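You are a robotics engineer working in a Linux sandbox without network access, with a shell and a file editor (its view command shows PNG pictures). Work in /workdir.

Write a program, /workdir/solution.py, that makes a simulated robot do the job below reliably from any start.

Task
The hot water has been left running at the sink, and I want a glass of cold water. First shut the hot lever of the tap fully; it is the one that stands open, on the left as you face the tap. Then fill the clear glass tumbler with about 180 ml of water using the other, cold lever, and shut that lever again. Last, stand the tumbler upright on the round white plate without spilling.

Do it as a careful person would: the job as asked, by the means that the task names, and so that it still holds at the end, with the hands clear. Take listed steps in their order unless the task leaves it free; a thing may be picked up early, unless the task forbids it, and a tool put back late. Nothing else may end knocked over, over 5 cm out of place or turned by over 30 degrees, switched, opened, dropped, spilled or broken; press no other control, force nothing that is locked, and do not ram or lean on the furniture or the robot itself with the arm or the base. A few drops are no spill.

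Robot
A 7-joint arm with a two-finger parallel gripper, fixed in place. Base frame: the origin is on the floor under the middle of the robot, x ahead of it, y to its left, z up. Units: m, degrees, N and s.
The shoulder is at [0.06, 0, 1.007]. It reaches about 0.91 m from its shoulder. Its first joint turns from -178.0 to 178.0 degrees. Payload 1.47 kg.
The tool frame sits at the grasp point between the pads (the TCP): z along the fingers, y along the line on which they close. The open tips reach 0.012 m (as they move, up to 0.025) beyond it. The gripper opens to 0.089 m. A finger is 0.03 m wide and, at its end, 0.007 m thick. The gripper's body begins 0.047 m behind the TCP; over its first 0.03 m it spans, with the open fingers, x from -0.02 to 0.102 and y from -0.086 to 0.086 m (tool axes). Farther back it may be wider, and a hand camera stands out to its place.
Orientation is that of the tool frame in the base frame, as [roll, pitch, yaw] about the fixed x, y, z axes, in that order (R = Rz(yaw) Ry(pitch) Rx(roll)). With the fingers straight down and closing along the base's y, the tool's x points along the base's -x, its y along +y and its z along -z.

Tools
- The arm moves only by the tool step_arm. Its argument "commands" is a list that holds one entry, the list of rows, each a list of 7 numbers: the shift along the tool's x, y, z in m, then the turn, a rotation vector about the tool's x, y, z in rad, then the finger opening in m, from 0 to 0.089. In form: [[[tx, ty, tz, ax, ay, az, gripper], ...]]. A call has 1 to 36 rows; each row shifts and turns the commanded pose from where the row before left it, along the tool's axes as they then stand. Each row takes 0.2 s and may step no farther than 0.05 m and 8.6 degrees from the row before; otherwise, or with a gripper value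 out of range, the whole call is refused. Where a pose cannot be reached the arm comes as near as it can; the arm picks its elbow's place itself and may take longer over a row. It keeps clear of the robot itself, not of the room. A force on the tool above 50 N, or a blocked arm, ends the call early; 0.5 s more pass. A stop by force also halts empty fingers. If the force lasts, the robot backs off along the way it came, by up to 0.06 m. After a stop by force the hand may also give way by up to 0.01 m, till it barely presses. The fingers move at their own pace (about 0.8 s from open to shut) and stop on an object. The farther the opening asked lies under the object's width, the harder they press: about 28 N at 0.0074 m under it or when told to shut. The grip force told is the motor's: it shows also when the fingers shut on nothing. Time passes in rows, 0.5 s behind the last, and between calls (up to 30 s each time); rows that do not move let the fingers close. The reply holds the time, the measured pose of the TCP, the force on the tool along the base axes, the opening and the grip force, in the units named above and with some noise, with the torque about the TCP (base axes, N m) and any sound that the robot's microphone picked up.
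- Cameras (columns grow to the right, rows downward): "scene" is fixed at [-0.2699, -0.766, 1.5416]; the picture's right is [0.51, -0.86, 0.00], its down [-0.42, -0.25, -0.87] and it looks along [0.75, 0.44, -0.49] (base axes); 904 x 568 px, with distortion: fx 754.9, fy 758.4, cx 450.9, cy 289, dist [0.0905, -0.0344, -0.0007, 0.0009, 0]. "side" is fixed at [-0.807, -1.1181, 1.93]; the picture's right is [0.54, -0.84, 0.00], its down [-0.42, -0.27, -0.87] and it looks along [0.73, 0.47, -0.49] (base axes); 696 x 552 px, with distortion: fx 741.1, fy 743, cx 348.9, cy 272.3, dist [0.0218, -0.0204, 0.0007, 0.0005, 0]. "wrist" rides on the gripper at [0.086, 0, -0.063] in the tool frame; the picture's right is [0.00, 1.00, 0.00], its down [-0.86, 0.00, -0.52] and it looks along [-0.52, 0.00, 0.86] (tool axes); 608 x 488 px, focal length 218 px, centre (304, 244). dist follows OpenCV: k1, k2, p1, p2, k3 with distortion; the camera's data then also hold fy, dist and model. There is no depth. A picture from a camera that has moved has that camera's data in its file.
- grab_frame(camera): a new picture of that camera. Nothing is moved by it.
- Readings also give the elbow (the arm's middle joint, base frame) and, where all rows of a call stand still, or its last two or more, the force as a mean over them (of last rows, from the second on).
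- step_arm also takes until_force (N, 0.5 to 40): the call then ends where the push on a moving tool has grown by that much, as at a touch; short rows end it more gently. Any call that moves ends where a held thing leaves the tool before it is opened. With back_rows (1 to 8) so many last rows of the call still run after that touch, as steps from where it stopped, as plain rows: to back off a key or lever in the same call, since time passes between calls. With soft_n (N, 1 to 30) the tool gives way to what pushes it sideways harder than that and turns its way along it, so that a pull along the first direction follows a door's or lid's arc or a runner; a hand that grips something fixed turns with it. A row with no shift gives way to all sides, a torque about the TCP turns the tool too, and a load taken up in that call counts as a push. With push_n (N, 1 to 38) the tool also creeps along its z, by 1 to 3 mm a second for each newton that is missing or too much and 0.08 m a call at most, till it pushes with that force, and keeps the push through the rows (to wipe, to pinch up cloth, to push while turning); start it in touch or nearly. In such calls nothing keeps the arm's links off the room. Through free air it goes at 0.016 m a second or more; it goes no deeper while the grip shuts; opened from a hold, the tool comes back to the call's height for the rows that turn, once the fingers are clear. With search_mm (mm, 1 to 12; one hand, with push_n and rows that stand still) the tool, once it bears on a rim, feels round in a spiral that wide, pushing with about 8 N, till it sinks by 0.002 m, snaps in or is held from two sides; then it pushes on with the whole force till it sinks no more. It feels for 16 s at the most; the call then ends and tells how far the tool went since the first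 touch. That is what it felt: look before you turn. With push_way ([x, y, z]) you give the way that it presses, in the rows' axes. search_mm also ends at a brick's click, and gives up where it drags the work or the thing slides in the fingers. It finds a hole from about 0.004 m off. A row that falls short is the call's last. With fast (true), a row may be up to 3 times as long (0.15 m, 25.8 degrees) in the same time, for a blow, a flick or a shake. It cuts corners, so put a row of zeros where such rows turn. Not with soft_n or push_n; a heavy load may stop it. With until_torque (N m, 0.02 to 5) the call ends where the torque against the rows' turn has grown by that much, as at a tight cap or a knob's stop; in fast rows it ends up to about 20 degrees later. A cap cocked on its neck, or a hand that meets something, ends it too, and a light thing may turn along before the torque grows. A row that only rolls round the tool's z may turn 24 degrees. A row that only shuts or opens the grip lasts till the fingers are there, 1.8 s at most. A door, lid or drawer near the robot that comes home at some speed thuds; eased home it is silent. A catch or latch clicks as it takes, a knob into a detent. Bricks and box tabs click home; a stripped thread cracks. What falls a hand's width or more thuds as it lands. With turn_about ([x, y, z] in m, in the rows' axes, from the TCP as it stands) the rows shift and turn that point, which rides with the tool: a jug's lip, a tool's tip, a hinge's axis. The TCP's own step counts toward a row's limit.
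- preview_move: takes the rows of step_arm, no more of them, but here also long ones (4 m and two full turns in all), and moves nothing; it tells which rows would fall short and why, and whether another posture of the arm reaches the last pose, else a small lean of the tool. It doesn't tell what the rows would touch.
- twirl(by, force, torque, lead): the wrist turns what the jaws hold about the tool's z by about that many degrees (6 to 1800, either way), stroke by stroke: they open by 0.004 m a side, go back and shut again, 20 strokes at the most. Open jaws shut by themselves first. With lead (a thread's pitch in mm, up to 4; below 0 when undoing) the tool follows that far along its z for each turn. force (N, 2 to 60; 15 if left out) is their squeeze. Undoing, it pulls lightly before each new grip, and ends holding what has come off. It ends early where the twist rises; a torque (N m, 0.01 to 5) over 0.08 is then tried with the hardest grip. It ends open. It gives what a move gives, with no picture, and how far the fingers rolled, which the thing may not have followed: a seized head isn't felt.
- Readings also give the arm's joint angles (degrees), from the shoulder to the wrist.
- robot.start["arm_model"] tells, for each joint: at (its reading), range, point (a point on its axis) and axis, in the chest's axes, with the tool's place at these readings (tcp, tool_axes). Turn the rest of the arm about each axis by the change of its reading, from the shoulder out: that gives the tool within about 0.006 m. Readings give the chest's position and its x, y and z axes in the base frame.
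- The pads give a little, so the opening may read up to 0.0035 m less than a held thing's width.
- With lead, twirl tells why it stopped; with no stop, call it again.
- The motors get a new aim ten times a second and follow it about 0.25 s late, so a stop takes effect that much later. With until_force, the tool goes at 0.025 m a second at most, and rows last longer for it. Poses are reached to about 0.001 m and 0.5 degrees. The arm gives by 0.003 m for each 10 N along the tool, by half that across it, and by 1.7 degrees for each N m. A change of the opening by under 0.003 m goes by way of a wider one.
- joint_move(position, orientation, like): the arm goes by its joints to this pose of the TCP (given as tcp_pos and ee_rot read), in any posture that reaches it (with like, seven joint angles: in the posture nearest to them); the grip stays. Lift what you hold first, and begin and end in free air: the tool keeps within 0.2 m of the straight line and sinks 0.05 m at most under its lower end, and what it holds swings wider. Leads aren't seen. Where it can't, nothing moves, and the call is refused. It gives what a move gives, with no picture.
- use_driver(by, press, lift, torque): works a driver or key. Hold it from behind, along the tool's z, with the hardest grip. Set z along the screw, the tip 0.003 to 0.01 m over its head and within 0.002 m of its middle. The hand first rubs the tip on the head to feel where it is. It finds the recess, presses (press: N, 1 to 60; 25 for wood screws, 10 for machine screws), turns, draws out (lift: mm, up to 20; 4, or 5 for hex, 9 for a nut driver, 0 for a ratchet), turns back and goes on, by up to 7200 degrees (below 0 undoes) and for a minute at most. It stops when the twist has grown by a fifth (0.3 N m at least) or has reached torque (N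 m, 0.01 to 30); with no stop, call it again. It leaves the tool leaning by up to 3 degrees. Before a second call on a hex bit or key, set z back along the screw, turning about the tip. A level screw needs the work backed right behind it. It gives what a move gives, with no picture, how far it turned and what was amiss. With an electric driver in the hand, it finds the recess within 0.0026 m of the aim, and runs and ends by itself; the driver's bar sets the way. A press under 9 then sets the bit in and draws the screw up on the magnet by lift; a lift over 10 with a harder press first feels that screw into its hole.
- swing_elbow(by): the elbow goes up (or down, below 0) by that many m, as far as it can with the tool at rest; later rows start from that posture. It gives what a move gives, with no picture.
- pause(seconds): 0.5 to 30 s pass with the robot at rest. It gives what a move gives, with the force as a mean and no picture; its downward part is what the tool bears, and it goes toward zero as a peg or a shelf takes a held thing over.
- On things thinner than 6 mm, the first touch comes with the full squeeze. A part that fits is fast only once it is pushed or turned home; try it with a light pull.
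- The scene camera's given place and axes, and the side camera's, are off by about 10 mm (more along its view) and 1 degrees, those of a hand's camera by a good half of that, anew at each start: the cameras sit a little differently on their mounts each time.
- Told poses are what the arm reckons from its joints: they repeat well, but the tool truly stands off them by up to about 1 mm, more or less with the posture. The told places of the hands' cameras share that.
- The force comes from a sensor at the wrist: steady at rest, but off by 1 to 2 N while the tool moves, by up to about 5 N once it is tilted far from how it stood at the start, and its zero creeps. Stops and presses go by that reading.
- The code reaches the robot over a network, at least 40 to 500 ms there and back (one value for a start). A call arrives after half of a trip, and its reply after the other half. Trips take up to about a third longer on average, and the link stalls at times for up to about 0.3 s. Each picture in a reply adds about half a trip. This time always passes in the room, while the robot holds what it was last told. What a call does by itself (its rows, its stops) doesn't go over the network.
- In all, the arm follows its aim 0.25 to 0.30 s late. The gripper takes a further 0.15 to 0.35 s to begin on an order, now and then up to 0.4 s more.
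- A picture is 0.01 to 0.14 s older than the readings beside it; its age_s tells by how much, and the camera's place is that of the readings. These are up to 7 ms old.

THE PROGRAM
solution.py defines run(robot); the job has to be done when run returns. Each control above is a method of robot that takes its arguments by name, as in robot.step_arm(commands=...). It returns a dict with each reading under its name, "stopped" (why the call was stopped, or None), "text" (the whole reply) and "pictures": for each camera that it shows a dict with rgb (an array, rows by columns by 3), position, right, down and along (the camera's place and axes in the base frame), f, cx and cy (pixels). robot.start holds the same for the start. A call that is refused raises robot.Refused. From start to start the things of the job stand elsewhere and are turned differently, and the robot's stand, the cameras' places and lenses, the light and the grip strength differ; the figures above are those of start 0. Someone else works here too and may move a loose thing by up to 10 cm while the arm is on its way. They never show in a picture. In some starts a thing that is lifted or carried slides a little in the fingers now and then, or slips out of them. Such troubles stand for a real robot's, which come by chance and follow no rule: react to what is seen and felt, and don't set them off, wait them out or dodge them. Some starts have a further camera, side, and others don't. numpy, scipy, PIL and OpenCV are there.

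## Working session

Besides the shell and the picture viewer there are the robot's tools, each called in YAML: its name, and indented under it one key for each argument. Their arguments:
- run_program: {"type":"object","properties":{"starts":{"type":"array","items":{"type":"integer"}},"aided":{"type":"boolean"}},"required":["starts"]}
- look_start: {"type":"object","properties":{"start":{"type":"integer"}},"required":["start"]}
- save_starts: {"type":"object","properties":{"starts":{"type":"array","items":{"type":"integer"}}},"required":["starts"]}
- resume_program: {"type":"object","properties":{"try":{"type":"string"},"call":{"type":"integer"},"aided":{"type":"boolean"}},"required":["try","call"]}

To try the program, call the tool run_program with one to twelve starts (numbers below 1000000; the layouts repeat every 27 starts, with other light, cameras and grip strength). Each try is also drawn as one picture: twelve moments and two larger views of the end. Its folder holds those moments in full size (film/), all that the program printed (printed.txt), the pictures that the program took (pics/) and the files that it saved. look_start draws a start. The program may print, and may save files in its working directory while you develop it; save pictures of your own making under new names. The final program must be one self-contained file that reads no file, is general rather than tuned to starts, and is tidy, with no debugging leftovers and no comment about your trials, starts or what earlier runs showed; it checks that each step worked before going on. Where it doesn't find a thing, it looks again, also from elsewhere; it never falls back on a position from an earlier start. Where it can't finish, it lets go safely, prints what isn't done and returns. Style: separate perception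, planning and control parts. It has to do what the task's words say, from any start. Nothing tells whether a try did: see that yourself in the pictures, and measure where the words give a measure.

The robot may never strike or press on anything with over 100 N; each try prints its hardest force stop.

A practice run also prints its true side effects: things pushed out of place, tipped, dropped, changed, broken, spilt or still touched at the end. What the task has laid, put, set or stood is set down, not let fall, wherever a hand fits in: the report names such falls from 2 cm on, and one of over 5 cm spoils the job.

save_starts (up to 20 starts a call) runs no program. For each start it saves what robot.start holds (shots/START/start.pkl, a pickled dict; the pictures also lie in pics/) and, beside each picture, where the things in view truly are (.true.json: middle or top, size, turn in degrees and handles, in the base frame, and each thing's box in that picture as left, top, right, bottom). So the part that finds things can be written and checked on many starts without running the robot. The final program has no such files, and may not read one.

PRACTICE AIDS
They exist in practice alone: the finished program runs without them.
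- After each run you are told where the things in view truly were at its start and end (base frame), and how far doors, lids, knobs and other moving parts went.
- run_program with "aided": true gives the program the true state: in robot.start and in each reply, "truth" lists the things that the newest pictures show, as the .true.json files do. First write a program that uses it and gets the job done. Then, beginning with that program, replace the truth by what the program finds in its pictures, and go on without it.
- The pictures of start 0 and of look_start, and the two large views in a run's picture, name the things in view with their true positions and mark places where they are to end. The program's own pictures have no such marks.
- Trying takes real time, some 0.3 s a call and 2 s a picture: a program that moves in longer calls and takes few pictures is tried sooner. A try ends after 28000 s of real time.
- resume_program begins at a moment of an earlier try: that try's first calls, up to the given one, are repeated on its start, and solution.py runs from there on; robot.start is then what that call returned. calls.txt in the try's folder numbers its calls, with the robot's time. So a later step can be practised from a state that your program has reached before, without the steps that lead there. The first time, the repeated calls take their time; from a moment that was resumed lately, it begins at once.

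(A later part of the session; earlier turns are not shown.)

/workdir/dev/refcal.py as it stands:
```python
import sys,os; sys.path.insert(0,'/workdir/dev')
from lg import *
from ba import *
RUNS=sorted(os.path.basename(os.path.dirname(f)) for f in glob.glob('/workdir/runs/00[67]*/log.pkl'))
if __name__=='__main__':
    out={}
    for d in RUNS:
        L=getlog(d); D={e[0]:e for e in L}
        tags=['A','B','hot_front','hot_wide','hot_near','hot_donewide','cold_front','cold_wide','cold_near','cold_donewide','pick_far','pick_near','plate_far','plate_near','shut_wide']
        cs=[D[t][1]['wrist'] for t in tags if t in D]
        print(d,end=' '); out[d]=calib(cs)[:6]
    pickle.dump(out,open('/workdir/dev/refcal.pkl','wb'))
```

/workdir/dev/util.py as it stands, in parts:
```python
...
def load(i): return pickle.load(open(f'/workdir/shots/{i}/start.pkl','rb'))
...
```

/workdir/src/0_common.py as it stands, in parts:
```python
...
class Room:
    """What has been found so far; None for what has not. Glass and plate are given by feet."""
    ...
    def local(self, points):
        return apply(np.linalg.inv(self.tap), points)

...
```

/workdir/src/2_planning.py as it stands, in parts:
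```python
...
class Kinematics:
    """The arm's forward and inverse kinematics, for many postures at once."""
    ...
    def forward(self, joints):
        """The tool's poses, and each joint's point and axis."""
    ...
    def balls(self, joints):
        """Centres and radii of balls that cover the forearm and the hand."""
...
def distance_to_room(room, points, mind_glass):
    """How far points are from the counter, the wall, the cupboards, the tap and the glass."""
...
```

run_program:
  starts: [43,45]
  aided: true

```text
start 43: the program ran to its end; ended at 328 s after 170 calls; force stops 0; side effects: none; picture: runs/011_start43/film.png
truly, at the start (base frame, m): hot tap middle [0.383, -0.634, 0.977], turned to 60.0 degrees (shut 0.0, open 85.0); tumbler middle [0.41, -0.141, 0.96], turned -45.0 degrees; plate top [0.723, -0.203, 0.92], turned -127.0 degrees; table lamp middle [0.707, 0.078, 1.049], turned -45.0 degrees; lamp switch middle [0.684, 0.055, 0.945], slid to -0.0 (shut 0.0, open 0.003)
truly, at the end (base frame, m): hot tap middle [0.396, -0.646, 0.987], turned to 0.0 degrees (shut 0.0, open 85.0); tumbler middle [0.724, -0.203, 0.966], turned -52.0 degrees; plate top [0.723, -0.203, 0.92], turned -127.0 degrees; side plate middle [0.723, -0.203, 0.924], turned -127.0 degrees; left sink stopper middle [0.552, -0.482, 0.93], turned -135.0 degrees; table lamp middle [0.707, 0.078, 1.049], turned -45.0 degrees; lamp switch middle [0.684, 0.055, 0.945], slid to -0.0 (shut 0.0, open 0.003); bread maker warm key middle [1.024, -0.012, 1.21], slid to -0.0 (shut 0.0, open 0.002)
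truly, parts that move: hot tap turns from 0 (shut) to 85 (open) degrees: 60 at the start, 0 to 60 on the way, 0 at the end; lamp switch slides from 0 (shut) to 3 (open) mm: -0 at the start, -0 to -0 on the way, -0 at the end; twin lever tap spout turns from 0 (shut) to 60 (open) degrees: 0 at the start, 0 to 0 on the way, 0 at the end; cold tap turns from 0 (shut) to 85 (open) degrees: 0 at the start, 0 to 22.1 on the way, 0 at the end; bread maker lid turns from 0 (shut) to 90 (open) degrees: -0 at the start, -0 to -0 on the way, -0 at the end; bread maker warm key slides from 0 (shut) to 2 (open) mm: -0 at the start, -0 to -0 on the way, -0 at the end
-64 -109   60  -30   47  -30]
    stopped 252.6 stopped in row 5: the force on the tool changed by as much as was asked; the commanded pose now lies on the row's line, as far along as the tool got [0.5, 2.6, 0.1] [  68  -64 -109   60  -30   47  -30]
    press_home (array([ 0.0057, -0.0717,  1.0323]), 0.0129)
    reach ((-0.02, 8), 0.82, False)
26_read_lever 267.9 [-53 -48   3 157 -32  12  37] [('hot ', 0.0, None), ('tumb', [0.41, -0.143, 0.96], 0)]
    find_lever -2.0
The glass holds about 176 ml.
    jump (True, array([ -50,  -25,  -21,  131,   57,   97, -110]), array([ -47,  -26,  -23,  131,   57,   96, -110]))
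    reach ((np.float64(82.59162476729212), 45), 1.11, True)
27_close_in 279.3 [ -46  -21  -26  141   56   89 -124] [('hot ', 0.0, None), ('tumb', [0.41, -0.143, 0.96], 0)]
    find_glass [ 0.4098 -0.1432  0.914 ]
28_close_in 282.3 [ -43  -13  -26  147   61   83 -135] [('hot ', 0.0, None), ('tumb', [0.41, -0.143, 0.96], 0)]
    find_glass [ 0.4101 -0.143   0.914 ]
29_close_in 287.2 [ -38  -16  -19  150   69   75 -133] [('hot ', 0.0, None), ('tumb', [0.41, -0.143, 0.96], 0)]
30_check_hold 291.7 [ -38  -17  -19  149   68   76 -131] [('hot ', 0.0, None), ('tumb', [0.411, -0.143, 0.971], 0)]
    check_hold (0.0018, 0.0773, 0.6)
    find_plate [ 0.7218 -0.2023  0.914 ]
31_check_hold 297.7 [ -31   -4  -14  138   81   69 -130] [('hot ', 0.0, None), ('tumb', [0.504, -0.161, 0.971], 0)]
    check_hold (0.0021, 0.0773, 0.7)
    find_plate [ 0.7226 -0.2023  0.914 ]
32_check_hold 304.1 [ -27    6  -11  123   87   62 -124] [('hot ', 0.0, None), ('tumb', [0.597, -0.179, 0.991], 0)]
    check_hold (0.0018, 0.0773, 0.9)
    find_plate [ 0.7239 -0.2023  0.914 ]
33_check_hold 309.9 [ -28   19   -5  106   90   56 -119] [('hot ', 0.0, None), ('tumb', [0.687, -0.196, 0.991], 0)]
    check_hold (0.0018, 0.0773, 1.1)
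    find_plate None
34_check_hold 313.7 [ -26   25   -4   98   90   54 -116] [('hot ', 0.0, None), ('tumb', [0.724, -0.203, 0.991], 0)]
    check_hold (0.002, 0.0773, 1.0)
    find_plate None
    stopped 318.2 stopped in row 17: the force on the tool changed by as much as was asked; the commanded pose now lies on the row's line, as far along as the tool got [1.2, -0.7, -2.6] [ -27   27   -4   99   92   54 -120]
    lower -0.001
35_see_it_stand 325.7 [ -32   14   -8  105   84   62 -113] [('hot ', 0.0, None), ('tumb', [0.724, -0.203, 0.966], 0)]
    find_plate [ 0.7228 -0.2027  0.914 ]
    find_glass [ 0.7245 -0.2026  0.92  ]
Done.
cpu 27.006557741 time 327.7

start 45: the program ran to its end; ended at 383 s after 197 calls; force stops 0; side effects: none; picture: runs/011_start45/film.png
truly, at the start (base frame, m): hot tap middle [0.525, -0.563, 0.977], turned to 60.0 degrees (shut 0.0, open 85.0); tumbler middle [0.552, -0.07, 0.96], turned -45.0 degrees; plate top [0.916, -0.216, 0.92], turned -38.0 degrees
truly, at the end (base frame, m): hot tap middle [0.537, -0.576, 0.987], turned to 0.0 degrees (shut 0.0, open 85.0); tumbler middle [0.916, -0.217, 0.966], turned -6.0 degrees; plate top [0.916, -0.216, 0.92], turned -38.0 degrees; side plate middle [0.916, -0.216, 0.924], turned -38.0 degrees; table lamp middle [0.848, 0.149, 1.049], turned -45.0 degrees; lamp switch middle [0.825, 0.125, 0.945], slid to -0.0 (shut 0.0, open 0.003); left sink stopper middle [0.62, -0.484, 0.93], turned -135.0 degrees
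truly, parts that move: hot tap turns from 0 (shut) to 85 (open) degrees: 60 at the start, -0 to 60 on the way, 0 at the end; twin lever tap spout turns from 0 (shut) to 60 (open) degrees: 0 at the start, 0 to 0 on the way, 0 at the end; cold tap turns from 0 (shut) to 85 (open) degrees: 0 at the start, 0 to 19 on the way, 0 at the end; lamp switch slides from 0 (shut) to 3 (open) mm: -0 at the start, -0 to -0 on the way, -0 at the end
16]
    stopped 308.9 stopped in row 5: the force on the tool changed by as much as was asked; the commanded pose now lies on the row's line, as far along as the tool got [0.2, 1.9, 3.2] [ 76 -82 -78  62 -70  60 -16]
    press_home (array([ 0.0044, -0.0704,  1.0318]), 0.0128)
    reach ((-0.02, 8), 0.52, False)
29_read_lever 323.2 [  6 -30 -19 136 -77  48  88] [('hot ', 0.0, None), ('tumb', [0.553, -0.071, 0.96], 0)]
    find_lever 1.0
The glass holds about 177 ml.
    reach ((np.float64(-8.366771406980682), -15), 0.95, False)
30_close_in 333.9 [  3 -19  21 141 -74  65 118] [('hot ', 0.0, None), ('tumb', [0.553, -0.071, 0.96], 0)]
    find_glass [ 0.5518 -0.0705  0.914 ]
31_close_in 336.5 [  1  -9  21 144 -83  63 131] [('hot ', 0.0, None), ('tumb', [0.553, -0.071, 0.96], 0)]
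    find_glass [ 0.5519 -0.0709  0.914 ]
32_close_in 340.9 [ -4  -5  16 140 -92  57 131] [('hot ', 0.0, None), ('tumb', [0.553, -0.071, 0.96], 0)]
33_check_hold 344.9 [ -4  -7  16 140 -90  57 129] [('hot ', 0.0, None), ('tumb', [0.552, -0.071, 0.971], 0)]
    check_hold (0.0013, 0.0775, 1.8)
    find_plate [ 0.9124 -0.2161  0.914 ]
34_check_hold 350.6 [  -8    6   11  126 -102   47  128] [('hot ', 0.0, None), ('tumb', [0.641, -0.106, 0.972], 0)]
    check_hold (0.0013, 0.0775, 1.8)
    find_plate [ 0.9145 -0.2168  0.914 ]
35_check_hold 356.3 [ -12   19    8  108 -109   38  126] [('hot ', 0.0, None), ('tumb', [0.73, -0.141, 0.972], 0)]
    check_hold (0.0013, 0.0775, 2.2)
    find_plate [ 0.9156 -0.2169  0.914 ]
36_check_hold 362.1 [ -16   33    7   85 -106   27  113] [('hot ', 0.0, None), ('tumb', [0.816, -0.176, 0.992], 0)]
    check_hold (0.0012, 0.0775, 1.4)
    find_plate [ 0.9155 -0.2165  0.914 ]
37_check_hold 367.7 [-20  55  12  54 -91  19  88] [('hot ', 0.0, None), ('tumb', [0.902, -0.211, 0.993], 0)]
    check_hold (0.0014, 0.0775, 1.7)
    find_plate None
38_check_hold 370.2 [-21  61  14  46 -86  18  80] [('hot ', 0.0, None), ('tumb', [0.916, -0.217, 0.993], 0)]
    check_hold (0.0014, 0.0775, 2.2)
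    find_plate None
    stopped 374.6 stopped in row 18: the force on the tool changed by as much as was asked; the commanded pose now lies on the row's line, as far along as the tool got [-2.0, 0.0, -1.7] [-20  62  11  46 -90  17  85]
    lower -0.0016
39_see_it_stand 381.5 [-17  36   5  76 -96  16 100] [('hot ', 0.0, None), ('tumb', [0.916, -0.217, 0.966], 0)]
    find_plate [ 0.9161 -0.2168  0.914 ]
    find_glass [ 0.9151 -0.2169  0.92  ]
Done.
cpu 27.477463236000002 time 383.2
```

```bash
cd /workdir; cut -c1-200 runs/011_start43/printed.txt | sed 's/the force on the tool changed by as much as was asked; the commanded pose now lies on the row.s line, as far along as the tool got/F/' | head -120
```

```text
    find_sink (array([ 0.352, -0.684]), -45.0, 1.77)
    reach ((-0.02, -8), 0.37, False)
1_survey 8.8 [-87 -62   3 130  26  78 -34] [('hot ', 60.0, None), ('tumb', [0.41, -0.141, 0.96], 0)]
    find_sink (array([ 0.352, -0.69 ]), -45.0, 1.8)
    fit_sink (array([ 0.3504, -0.6922]), -44.95, array([-0.0038,  0.0027, -0.0058]), 0.94)
    reach ((-0.02, 0), 0.44, False)
2_survey 15.6 [-96 -68  48 152  60  26 -19] [('hot ', 60.0, None), ('tumb', [0.41, -0.141, 0.96], 0)]
    reach ((-0.02, -8), 0.2, False)
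3_survey 23.1 [-94   0 -25  85  37  79 -68] [('hot ', 60.0, None), ('tumb', [0.41, -0.141, 0.96], 0)]
    reach ((-0.02, -8), 0.22, False)
4_survey 28.4 [-97  23 -20  82  72  74 -97] [('hot ', 60.0, None), ('tumb', [0.41, -0.141, 0.96], 0), ('cold', 0.0, None)]
    fit_sink (array([ 0.3517, -0.6919]), -44.87, array([-0.004 ,  0.0033, -0.0056]), 0.97)
    find_swivel 0.0
    find_lever 59.0
    find_lever -1.5
    find_plate [ 0.7208 -0.2042  0.914 ]
    find_glass [ 0.41   -0.1421  0.914 ]
   refused joint_move it found no way there; nothing moved
    jump (False, array([-35, -61, -16, 129,  -9,  70,  -9]), array([-93,   6, -27,  78,  41,  86, -74]))
   refused joint_move it found no way there; nothing moved
    jump (False, array([-24, -64, -19, 129, -19,  73,   0]), array([-93,   6, -27,  78,  41,  86, -74]))
   refused joint_move it found no way there; nothing moved
    jump (False, array([-24, -64, -19, 129, -19,  73,   0]), array([-93,   6, -27,  78,  41,  86, -74]))
   refused joint_move it found no way there; nothing moved
    jump (False, array([-17, -66, -20, 128, -24,  75,   5]), array([-93,   6, -27,  78,  41,  86, -74]))
   refused joint_move it found no way there; nothing moved
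    jump (False, array([-17, -66, -21, 128, -24,  75,   5]), array([-93,   6, -27,  78,  41,  86, -74]))
   refused joint_move it found no way there; nothing moved
    jump (False, array([-17, -66, -20, 128, -24,  75,   5]), array([-93,   6, -27,  78,  41,  86, -74]))
   refused joint_move it found no way there; nothing moved
    jump (False, array([-31, -62, -17, 129, -12,  71,  -6]), array([-93,   6, -27,  78,  41,  86, -74]))
   refused joint_move it found no way there; nothing moved
    jump (False, array([-17, -66, -21, 128, -24,  75,   5]), array([-93,   6, -27,  78,  41,  86, -74]))
    reach ((10, 42, 12), 3.0, False)
    stopped 51.5 stopped in row 15: F [0.5, 1.5, 0.3] [-41  23 -21 102 
    stopped 53.5 stopped in row 6: F [0.2, 0.7, 0.0] [-41  23 -21 102  
    press_home (array([-0.0112,  0.0753,  1.0254]), 0.0132)
    reach ((-0.02, 0), 0.69, False)
5_read_lever 68.5 [ 22 -72 -80  77 -26  62 -55] [('hot ', 0.0, None), ('tumb', [0.41, -0.141, 0.96], 0), ('cold', 0.0, None)]
    find_lever -1.5
    reach ((20, 34, 12), 1.43, False)
    reach ((-0.02, 8), 0.79, False)
6_read_lever 98.0 [-51 -50   1 157 -32  14  36] [('hot ', 0.0, None), ('tumb', [0.41, -0.141, 0.96], 0)]
    find_lever 18.5
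   refused joint_move it found no way there; nothing moved
    jump (False, array([ -73,  -41,   -4,  144,   66,   93, -105]), array([-26, -63, -19, 129, -16,  72,  -2]))
   refused joint_move it found no way there; nothing moved
    jump (False, array([ -85,  -41,    3,  143,   69,  100, -107]), array([-26, -63, -19, 129, -16,  72,  -2]))
    jump (True, array([ -49,  -26,  -21,  131,   57,   97, -110]), array([ -47,  -26,  -23,  131,   57,   96, -110]))
    reach ((np.float64(82.7804602919679), 30), 1.86, True)
7_close_in 108.9 [ -46  -21  -25  141   56   89 -124] [('hot ', 0.0, None), ('tumb', [0.41, -0.141, 0.96], 0)]
    find_glass [ 0.4098 -0.1414  0.914 ]
8_close_in 111.9 [ -43  -14  -25  147   61   83 -135] [('hot ', 0.0, None), ('tumb', [0.41, -0.141, 0.96], 0)]
    find_glass [ 0.4101 -0.1413  0.914 ]
9_close_in 116.8 [ -38  -16  -19  150   69   75 -133] [('hot ', 0.0, None), ('tumb', [0.41, -0.141, 0.96], 0)]
10_check_hold 121.3 [ -38  -18  -19  150   68   76 -131] [('hot ', 0.0, None), ('tumb', [0.41, -0.142, 0.972], 0)]
    check_hold (0.0016, 0.0781, 0.4)
    find_plate [ 0.7219 -0.2023  0.914 ]
11_check_hold 127.4 [ -48  -22  -23  153   68   71 -128] [('hot ', 0.0, None), ('tumb', [0.359, -0.221, 0.971], 1)]
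    check_hold (0.0018, 0.0773, 1.4)
    find_plate [ 0.7212 -0.2023  0.914 ]
12_check_hold 133.5 [ -53  -23  -28  153   72   64 -128] [('hot ', 0.0, None), ('tumb', [0.307, -0.303, 0.971], 1), ('cold', 22.0, None)]
    check_hold (0.0016, 0.0773, 1.2)
    find_plate [ 0.7207 -0.2028  0.914 ]
13_check_hold 139.6 [ -56  -20  -32  150   80   55 -128] [('hot ', 0.0, None), ('tumb', [0.254, -0.383, 0.971], 1), ('cold', 22.0, None)]
    check_hold (0.0018, 0.0773, 1.6)
    find_plate [ 0.7195 -0.2035  0.914 ]
14_check_hold 145.6 [ -56  -14  -33  145   93   46 -130] [('hot ', 0.0, None), ('tumb', [0.201, -0.465, 0.971], 1), ('cold', 22.0, None)]
    check_hold (0.0018, 0.0773, 1.5)
    find_plate None
15_check_hold 150.1 [ -56   -9  -34  140  104   41 -132] [('hot ', 0.0, None), ('tumb', [0.17, -0.512, 0.971], 1), ('cold', 22.0, None)]
    check_hold (0.0022, 0.0773, 1.3)
    find_plate None
    dip 3.0
16_check_hold 156.2 [ -56   -9  -34  140  104   41 -132] [('hot ', 0.0, None), ('tumb', [0.17, -0.512, 0.971], 1), ('cold', 22.0, None)]
    check_hold (0.0023, 0.0773, 1.4)
    water_volume 57.07607946033685
    dip 4.88
17_check_hold 164.0 [ -55   -9  -34  140  104   41 -133] [('hot ', 0.0, None), ('tumb', [0.17, -0.511, 0.971], 1), ('cold', 22.0, None)]
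    check_hold (0.0022, 0.0773, 1.3)
    water_volume 136.44103935632143
    dip 2.49
18_check_hold 169.4 [ -55   -8  -35  140  104   42 -133] [('hot ', 0.0, None), ('tumb', [0.169, -0.512, 0.971], 1), ('cold', 22.0, None)]
    check_hold (0.0018, 0.0773, 1.3)
    water_volume 176.0218879216741
19_check_hold 170.9 [ -55   -8  -35  140  104   42 -133] [('hot ', 0.0, None), ('tumb', [0.169, -0.512, 0.971], 1), ('cold', 22.0, None)]
    check_hold (0.0018, 0.0773, 1.4)
    find_plate None
20_check_hold 177.0 [ -58  -17  -32  148   88   50 -130] [('hot ', 0.0, None), ('tumb', [0.222, -0.432, 0.971], 1), ('cold', 22.0, None)]
    check_hold (0.0017, 0.0773, 1.1)
    find_plate [ 0.7212 -0.2022  0.914 ]
21_check_hold 183.1 [ -56  -22  -30  152   76   59 -128] [('hot ', 0.0, None), ('tumb', [0.275, -0.351, 0.972], 1), ('cold', 22.0, None)]
    check_hold (0.0018, 0.0773, 0.8)
    find_plate [ 0.72   -0.2033  0.914 ]
22_check_hold 189.2 [ -50  -23  -27  154   70   66 -128] [('hot ', 0.0, None), ('tumb', [0.328, -0.27, 0.971], 1)]
    check_hold (0.0019, 0.0773, 1.1)
    find_plate [ 0.7196 -0.2024  0.914 ]
23_check_hold 195.2 [ -45  -21  -21  152   68   73 -130] [('hot ', 0.0, None), ('tumb', [0.38, -0.189, 0.971], 1)]
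    check_hold (0.002, 0.0773, 0.9)
    find_plate [ 0.7213 -0.2021  0.914 ]
24_check_hold 199.7 [ -39  -18  -17  150   69   76 -131] [('hot ', 0.0, None), ('tumb', [0.41, -0.142, 0.971], 1)]
    check_hold (0.0022, 0.0773, 0.9)
    find_plate [ 0.7218 -0.2023  0.914 ]
    stopped 202.6 stopped in row 9: F [0.6, -0.4, -3.3] [ -39  -16  -18
    lower -0.0014
25_see_it_stand 210.1 [ -46  -21  -26  141   56   89 -124] [('hot ', 0.0, None), ('tumb', [0.41, -0.143, 0.96], 0)]
    find_plate [ 0.7211 -0.2026  0.914 ]
    find_glass [ 0.4098 -0.1434  0.914 ]
    jump (True, array([  3, -51, -69,  78, -29,  81, -34]), array([  1, -46, -72,  79, -22,  79, -38]))
    jump (True, array([  3, -51, -69,  78, -29,  81, -34]), array([  1, -46, -72,  79, -22,  79, -38]))
    reach None
    reach ((0.02, 8), 0.42, False)
    jump (True, array([  3, -51, -69,  78, -29,  81, -34]), array([  1, -46, -73,  78, -22,  79, -38]))
    jump (True, array([  3, -51, -69,  78, -29,  81, -34]), array([  1, -46, -72,  78, -22,  79, -38]))
    reach None
    reach ((0.02, 8), 0.46, False)
    jump (True, array([  3, -51, -69,  78, -29,  81, -34]), array([  1, -46, -72,  78, -22,  79, -38]))
    jump (True, array([  3, -51, -69,  78, -29,  81, -34]), array([  1, -46, -72,  78, -22,  79, -38]))
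    reach ((10, 42, 12), 4.92, False)
    stopped 250.8 stopped in row 8: F [1.0, 1.2, 0.1] [  68  -64 -109  
```

```bash
cd /workdir && sed 's/the force on the tool changed by as much as was asked; the commanded pose now lies on the row.s line, as far along as the tool got/F/' runs/011_start45/printed.txt | cut -c1-200 | head -120
```

```text
    find_sink (array([ 0.508, -0.624]), -43.5, 1.4)
    jump (True, array([-35, -46,  -1, 127,   3,  59,  -6]), array([-34, -46,  -2, 126,   2,  60,  -6]))
    reach ((0.02, 8), 0.85, True)
1_survey 6.2 [-34 -46  -2 126   2  60  -6] [('hot ', 60.0, None), ('tumb', [0.552, -0.07, 0.96], 0)]
    find_sink (array([ 0.496, -0.624]), -45.0, 1.49)
    fit_sink (array([ 0.4936, -0.6205]), -44.67, array([-0.0038, -0.0064,  0.0053]), 0.93)
    reach ((-0.02, 8), 0.47, False)
2_survey 12.3 [-73 -42  43 144 -13  14  46] [('hot ', 60.0, None), ('tumb', [0.552, -0.07, 0.96], 0)]
    reach ((-0.02, -8), 0.17, False)
3_survey 19.3 [-36 -38 -42 110  -8  63 -26] [('hot ', 60.0, None), ('tumb', [0.552, -0.07, 0.96], 0)]
    reach ((-0.02, -8), 0.62, False)
4_survey 24.1 [  5 -44 -81 115   5  27 -57] [('hot ', 60.0, None), ('tumb', [0.552, -0.07, 0.96], 0), ('cold', 0.0, None)]
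    fit_sink (array([ 0.4928, -0.6205]), -44.83, array([-0.0042, -0.0053,  0.0056]), 0.98)
    find_swivel 0.0
    find_lever 60.0
    find_lever 0.5
    find_plate [ 0.9148 -0.2145  0.914 ]
    find_glass [ 0.5509 -0.0702  0.914 ]
    jump (True, array([ 30, -61, -21, 124, -50,  86,  46]), array([  2, -54, -14, 127, -32,  71,  31]))
    jump (True, array([ 30, -61, -21, 124, -50,  86,  46]), array([ 31, -61, -21, 124, -50,  86,  46]))
    reach ((30, 34, 12), 2.88, True)
    stopped 46.5 stopped in row 17: F [-1.3, 1.6, 0.6] [  87  -54 -102   89 -110   67   78]
    stopped 48.2 stopped in row 6: F [-3.2, 3.4, 1.0] [  88  -54 -102   88 -109   68   77]
    stopped 49.9 stopped in row 5: F [-3.5, 3.4, 2.3] [  88  -54 -102   88 -109   68   77]
    press_home (array([-0.0077,  0.0762,  1.0288]), 0.0132)
    reach ((0.02, 8), 0.81, False)
5_read_lever 64.8 [  45 -106  -44   90  -78   80  -28] [('hot ', 0.0, None), ('tumb', [0.552, -0.07, 0.96], 0), ('cold', 0.0, None)]
    find_lever 2.0
    reach ((10, 42, 12), 0.72, False)
    stopped 78.5 stopped in row 5: the arm was blocked (forearm on something outside); the commanded pose is now the measured one [-7.1, 2.7, 0.2] [ 68 -93 -70  80 -94  53   2]
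    reach ((-0.02, 8), 0.46, False)
6_read_lever 92.6 [ 23 -35 -31 137 -84  57  90] [('hot ', 0.0, None), ('tumb', [0.552, -0.07, 0.96], 0)]
    find_lever 8.0
    reach ((10, 42, 12), 0.68, False)
    stopped 109.4 stopped in row 4: the arm was blocked (forearm on something outside); the commanded pose is now the measured one [-0.7, 2.0, 0.4] [ 65 -93 -74  84 -93  48   3]
    reach ((-0.02, 8), 0.49, False)
7_read_lever 123.7 [ 15 -33 -26 137 -81  52  89] [('hot ', 0.0, None), ('tumb', [0.552, -0.07, 0.96], 0)]
    find_lever 12.0
    reach ((20, 42, 12), 0.66, False)
    stopped 140.5 stopped in row 3: the arm was blocked (hand on something outside); the commanded pose is now the measured one [-0.8, 2.4, 0.5] [ 66 -93 -73  80 -83  50 -14]
    reach ((-0.02, 8), 0.51, False)
8_read_lever 155.0 [ 10 -32 -23 137 -80  50  89] [('hot ', 0.0, None), ('tumb', [0.552, -0.07, 0.96], 0)]
    find_lever 15.0
Trouble: the lever stays at 15 degrees.
    reach ((20, 42, 12), 0.68, False)
    reach ((-0.02, 8), 0.52, False)
9_read_lever 186.1 [  6 -31 -19 138 -78  48  89] [('hot ', 0.0, None), ('tumb', [0.552, -0.07, 0.96], 0)]
    find_lever 18.0
    reach ((np.float64(-8.300787706836424), -15), 1.27, False)
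10_close_in 195.0 [  3 -19  22 141 -73  65 118] [('hot ', 0.0, None), ('tumb', [0.552, -0.07, 0.96], 0)]
    find_glass [ 0.551  -0.0707  0.914 ]
11_close_in 197.5 [  0  -9  22 144 -83  63 132] [('hot ', 0.0, None), ('tumb', [0.552, -0.07, 0.96], 0)]
    find_glass [ 0.5509 -0.0706  0.914 ]
12_close_in 201.9 [ -4  -6  16 141 -92  58 132] [('hot ', 0.0, None), ('tumb', [0.552, -0.07, 0.96], 0)]
13_check_hold 205.7 [ -4  -7  16 140 -91  57 130] [('hot ', 0.0, None), ('tumb', [0.551, -0.071, 0.971], 0)]
    check_hold (0.0021, 0.0784, 0.8)
    find_plate [ 0.912  -0.2163  0.914 ]
14_check_hold 211.4 [-10 -16   9 149 -96  51 130] [('hot ', 0.0, None), ('tumb', [0.502, -0.152, 0.972], 0)]
    check_hold (0.0016, 0.0784, 0.4)
    find_plate [ 0.9123 -0.216   0.914 ]
15_check_hold 217.2 [ -16  -21    1  153 -104   46  131] [('hot ', 0.0, None), ('tumb', [0.454, -0.233, 0.972], 0), ('cold', 19.0, None)]
    check_hold (0.0021, 0.0784, 0.6)
    find_plate None
16_check_hold 222.8 [ -23  -22   -9  154 -116   40  132] [('hot ', 0.0, None), ('tumb', [0.404, -0.314, 0.972], 0), ('cold', 19.0, None)]
    check_hold (0.0018, 0.0784, 0.4)
    find_plate None
17_check_hold 228.4 [ -28  -18  -20  149 -129   34  136] [('hot ', 0.0, None), ('tumb', [0.355, -0.396, 0.972], 0), ('cold', 19.0, None)]
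    check_hold (0.002, 0.0784, 0.6)
    find_plate None
18_check_hold 231.5 [ -29  -16  -23  146 -132   32  138] [('hot ', 0.0, None), ('tumb', [0.339, -0.423, 0.972], 0), ('cold', 19.0, None)]
    check_hold (0.0021, 0.0784, 0.5)
    find_plate None
    dip 3.0
19_check_hold 237.1 [ -28  -16  -24  146 -132   32  138] [('hot ', 0.0, None), ('tumb', [0.339, -0.423, 0.973], 0), ('cold', 19.0, None)]
    check_hold (0.0019, 0.0784, 0.3)
    water_volume 48.63719859705093
    dip 6.25
20_check_hold 245.5 [ -27  -16  -24  146 -131   33  138] [('hot ', 0.0, None), ('tumb', [0.339, -0.423, 0.971], 0), ('cold', 19.0, None)]
    check_hold (0.0018, 0.0784, 0.3)
    water_volume 127.2082764217809
    dip 3.65
21_check_hold 251.7 [ -26  -16  -25  146 -131   33  138] [('hot ', 0.0, None), ('tumb', [0.339, -0.423, 0.971], 0), ('cold', 19.0, None)]
    check_hold (0.0019, 0.0784, 0.5)
    water_volume 176.79992407273662
22_check_hold 253.0 [ -26  -16  -25  146 -131   33  138] [('hot ', 0.0, None), ('tumb', [0.339, -0.423, 0.971], 0), ('cold', 19.0, None)]
    check_hold (0.0019, 0.0784, 0.3)
    find_plate None
23_check_hold 258.5 [ -24  -22  -16  153 -126   35  135] [('hot ', 0.0, None), ('tumb', [0.388, -0.342, 0.971], 0), ('cold', 19.0, None)]
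    check_hold (0.0018, 0.0784, 0.7)
    find_plate None
24_check_hold 264.1 [ -18  -24   -8  155 -119   37  134] [('hot ', 0.0, None), ('tumb', [0.438, -0.261, 0.971], 0), ('cold', 19.0, None)]
    check_hold (0.0018, 0.0784, 0.6)
    find_plate None
25_check_hold 269.8 [ -11  -22   -1  154 -114   39  134] [('hot ', 0.0, None), ('tumb', [0.487, -0.18, 0.97], 0)]
    check_hold (0.0018, 0.0784, 1.1)
    find_plate [ 0.9128 -0.2172  0.914 ]
26_check_hold 275.4 [  -5  -16    5  148 -109   41  133] [('hot ', 0.0, None), ('tumb', [0.536, -0.098, 0.97], 0)]
    check_hold (0.0021, 0.0784, 0.9)
    find_plate [ 0.9134 -0.2166  0.914 ]
27_check_hold 278.7 [  -3  -13    7  146 -109   41  134] [('hot ', 0.0, None), ('tumb', [0.553, -0.071, 0.97], 0)]
    check_hold (0.0018, 0.0784, 0.8)
    find_plate [ 0.9143 -0.2168  0.914 ]
    stopped 281.3 stopped in row 9: F [-2.0, 0.8, -2.6] [  -3  -12    7  146 -111   42  136]
    lower -0.0009
28_see_it_stand 288.4 [  4 -34  11 154 -86  44 114] [('hot ', 0.0, None), ('tumb', [0.553, -0.071, 0.96], 0)]
    find_plate [ 0.9136 -0.2161  0.914 ]
    find_glass [ 0.5516 -0.0709  0.914 ]
    reach ((20, 42, 12), 1.34, False)
    stopped 307.2 stopped in row 8: F [0.4, 1.1, 1.7] [ 76 -82 -78  62 -70  60 -16]
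    stopped 308.9 stopped in row 5: F [0.2, 1.9, 3.2] [ 76 -82 -78  62 -70  60 -16]
    press_home (array([ 0.0044, -0.0704,  1.0318]), 0.0128)
    reach ((-0.02, 8), 0.52, False)
29_read_lever 323.2 [  6 -30 -19 136 -77  48  88] [('hot ', 0.0, None), ('tumb', [0.553, -0.071, 0.96], 0)]
    find_lever 1.0
The glass holds about 177 ml.
    reach ((np.float64(-8.366771406980682), -15), 0.95, False)
30_close_in 333.9 [  3 -19  21 141 -74  65 118] [('hot ', 0.0, None), ('tumb', [0.553, -0.071, 0.96], 0)]
    find_glass [ 0.5518 -0.0705  0.914 ]
31_close_in 336.5 [  1  -9  21 144 -83  63 131] [('hot ', 0.0, None), ('tumb', [0.553, -0.071, 0.96], 0)]
    find_glass [ 0.5519 -0.0709  0.914 ]
```

View /workdir/runs/011_start45/film.png

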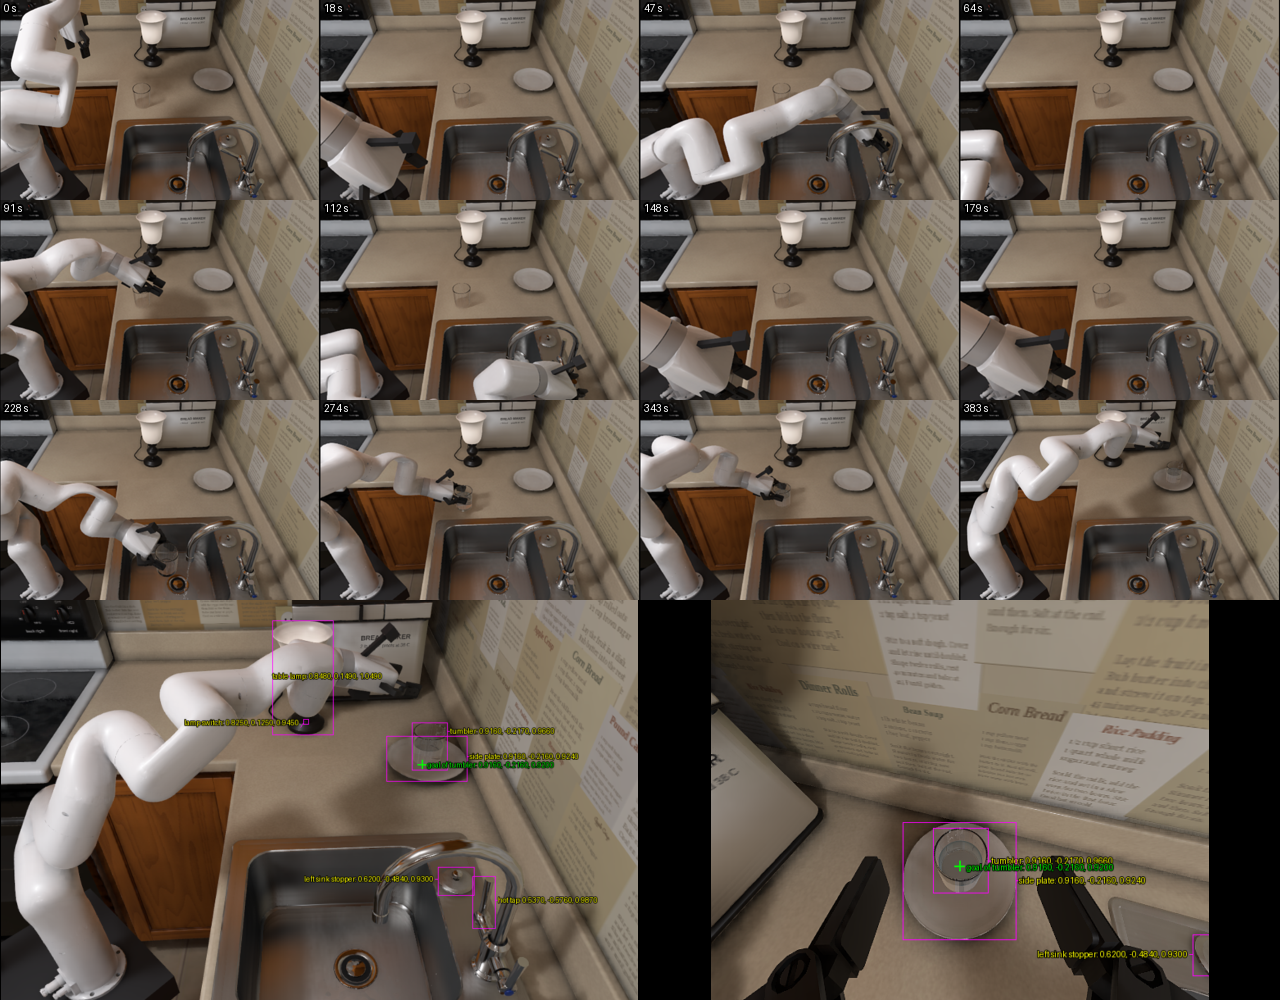

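```bash
cd /workdir/dev && ls ../runs/011_start45 ../runs/011_start45/film; sed -n 30,62p ../runs/011_start45/calls.txt | cut -c1-220; cat > /tmp/t.py <<'EOF'
import sys; sys.path.insert(0,'/workdir/dev')
from lib import *
L=pickle.load(open('/workdir/runs/011_start45/log.pkl','rb')); st=L[0][3]; K=Kinematics(st); room=Room(**L[6][4][1])
print('shoulder',room.local(K.shoulder))
for q in ([68,-93,-70,80,-94,53,2],[65,-93,-74,84,-93,48,3],[66,-93,-73,80,-83,50,-14],[76,-82,-78,62,-70,60,-16],[45,-106,-44,90,-78,80,-28]):
    q=np.array([q],float); C,R=K.balls(q); print(q); print(np.c_[room.local(C[0]),R,distance_to_room(room,C[0],True)-R][:9].round(3)); print(room.local(K.forward(q)[1][0]).round(3).tolist())
EOF
python3 /tmp/t.py
```

```text
../runs/011_start45:
calls.txt
film
film.png
log.pkl
pics
printed.txt
solution.py

../runs/011_start45/film:
00_0s.png
01_18s.png
02_47s.png
03_64s.png
04_91s.png
05_112s.png
06_148s.png
07_179s.png
08_228s.png
09_274s.png
10_343s.png
11_383s.png
30 64.8 s pause
31 64.9 s grab_frame
32 67.2 s step_arm
33 72.4 s step_arm
34 75.0 s step_arm
35 76.4 s step_arm
36 78.5 s step_arm
37 80.1 s step_arm
38 81.2 s pause
39 85.6 s step_arm
40 89.5 s step_arm
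41 91.5 s step_arm
42 92.6 s pause
43 92.6 s grab_frame
44 94.7 s step_arm
45 99.5 s step_arm
46 103.5 s step_arm
47 106.1 s step_arm
48 107.7 s step_arm
49 109.4 s step_arm
50 111.2 s step_arm
51 112.3 s pause
52 116.7 s step_arm
53 120.7 s step_arm
54 122.7 s step_arm
55 123.7 s pause
56 123.8 s grab_frame
57 125.8 s step_arm
58 130.6 s step_arm
59 134.8 s step_arm
60 137.4 s step_arm
61 139.0 s step_arm
62 140.5 s step_arm
shoulder [-0.7443  0.1349  1.0071]
[[ 68. -93. -70.  80. -94.  53.   2.]]
[[-0.585 -0.117  1.01   0.075  0.066]
 [-0.481 -0.175  1.031  0.06   0.055]
 [-0.407 -0.16   1.058  0.055  0.087]
 [-0.329 -0.144  1.085  0.05   0.119]
 [-0.25  -0.129  1.113  0.045  0.086]
 [-0.26  -0.08   1.115  0.042  0.053]
 [-0.239 -0.178  1.111  0.042  0.131]
 [-0.069 -0.089  1.081  0.035  0.067]
 [-0.057 -0.132  1.074  0.028  0.104]]
[[-0.744, 0.135, 1.007], [-0.744, 0.135, 1.007], [-0.631, -0.135, 0.992], [-0.585, -0.117, 1.01], [-0.25, -0.129, 1.113], [-0.25, -0.129, 1.113], [-0.129, -0.104, 1.122]]
[[ 65. -93. -74.  84. -93.  48.   3.]]
[[-0.597 -0.124  1.006  0.075  0.073]
 [-0.492 -0.179  1.025  0.06   0.049]
 [-0.417 -0.162  1.046  0.055  0.075]
 [-0.337 -0.144  1.069  0.05   0.103]
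 [-0.257 -0.126  1.092  0.045  0.086]
 [-0.268 -0.077  1.093  0.042  0.056]
 [-0.245 -0.175  1.09   0.042  0.13 ]
 [-0.076 -0.083  1.064  0.035  0.067]
 [-0.063 -0.126  1.058  0.028  0.102]]
[[-0.744, 0.135, 1.007], [-0.744, 0.135, 1.007], [-0.645, -0.14, 0.992], [-0.597, -0.124, 1.006], [-0.257, -0.126, 1.092], [-0.257, -0.126, 1.092], [-0.137, -0.098, 1.104]]
[[ 66. -93. -73.  80. -83.  50. -14.]]
[[-0.593 -0.122  1.007  0.075  0.07 ]
 [-0.491 -0.182  1.025  0.06   0.049]
 [-0.415 -0.17   1.047  0.055  0.076]
 [-0.334 -0.156  1.071  0.05   0.105]
 [-0.254 -0.143  1.095  0.045  0.1  ]
 [-0.265 -0.095  1.105  0.042  0.068]
 [-0.243 -0.19   1.084  0.042  0.126]
 [-0.075 -0.094  1.064  0.035  0.074]
 [-0.055 -0.134  1.061  0.028  0.106]]
[[-0.744, 0.135, 1.007], [-0.744, 0.135, 1.007], [-0.64, -0.139, 0.992], [-0.593, -0.122, 1.007], [-0.254, -0.143, 1.095], [-0.254, -0.143, 1.095], [-0.134, -0.117, 1.104]]
[[ 76. -82. -78.  62. -70.  60. -16.]]
[[-0.552 -0.087  1.059  0.075  0.085]
 [-0.458 -0.158  1.084  0.06   0.108]
 [-0.381 -0.153  1.103  0.055  0.132]
 [-0.299 -0.147  1.124  0.05   0.122]
 [-0.217 -0.142  1.145  0.045  0.089]
 [-0.224 -0.095  1.161  0.042  0.052]
 [-0.209 -0.189  1.13   0.042  0.137]
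 [-0.046 -0.095  1.081  0.035  0.06 ]
 [-0.028 -0.135  1.073  0.028  0.099]]
[[-0.744, 0.135, 1.007], [-0.744, 0.135, 1.007], [-0.596, -0.114, 1.048], [-0.552, -0.087, 1.059], [-0.217, -0.142, 1.145], [-0.217, -0.142, 1.145], [-0.096, -0.119, 1.131]]
[[  45. -106.  -44.   90.  -78.   80.  -28.]]
[[-0.709 -0.157  0.963  0.075  0.158]
 [-0.645 -0.25   1.005  0.06   0.127]
 [-0.589 -0.266  1.061  0.055  0.126]
 [-0.53  -0.283  1.119  0.05   0.159]
 [-0.471 -0.3    1.178  0.045  0.217]
 [-0.479 -0.255  1.199  0.042  0.241]
 [-0.464 -0.345  1.158  0.042  0.2  ]
 [-0.289 -0.261  1.158  0.035  0.195]
 [-0.267 -0.301  1.156  0.028  0.199]]
[[-0.744, 0.135, 1.007], [-0.744, 0.135, 1.007], [-0.745, -0.147, 0.926], [-0.709, -0.157, 0.963], [-0.471, -0.3, 1.178], [-0.471, -0.3, 1.178], [-0.35, -0.287, 1.192]]
```

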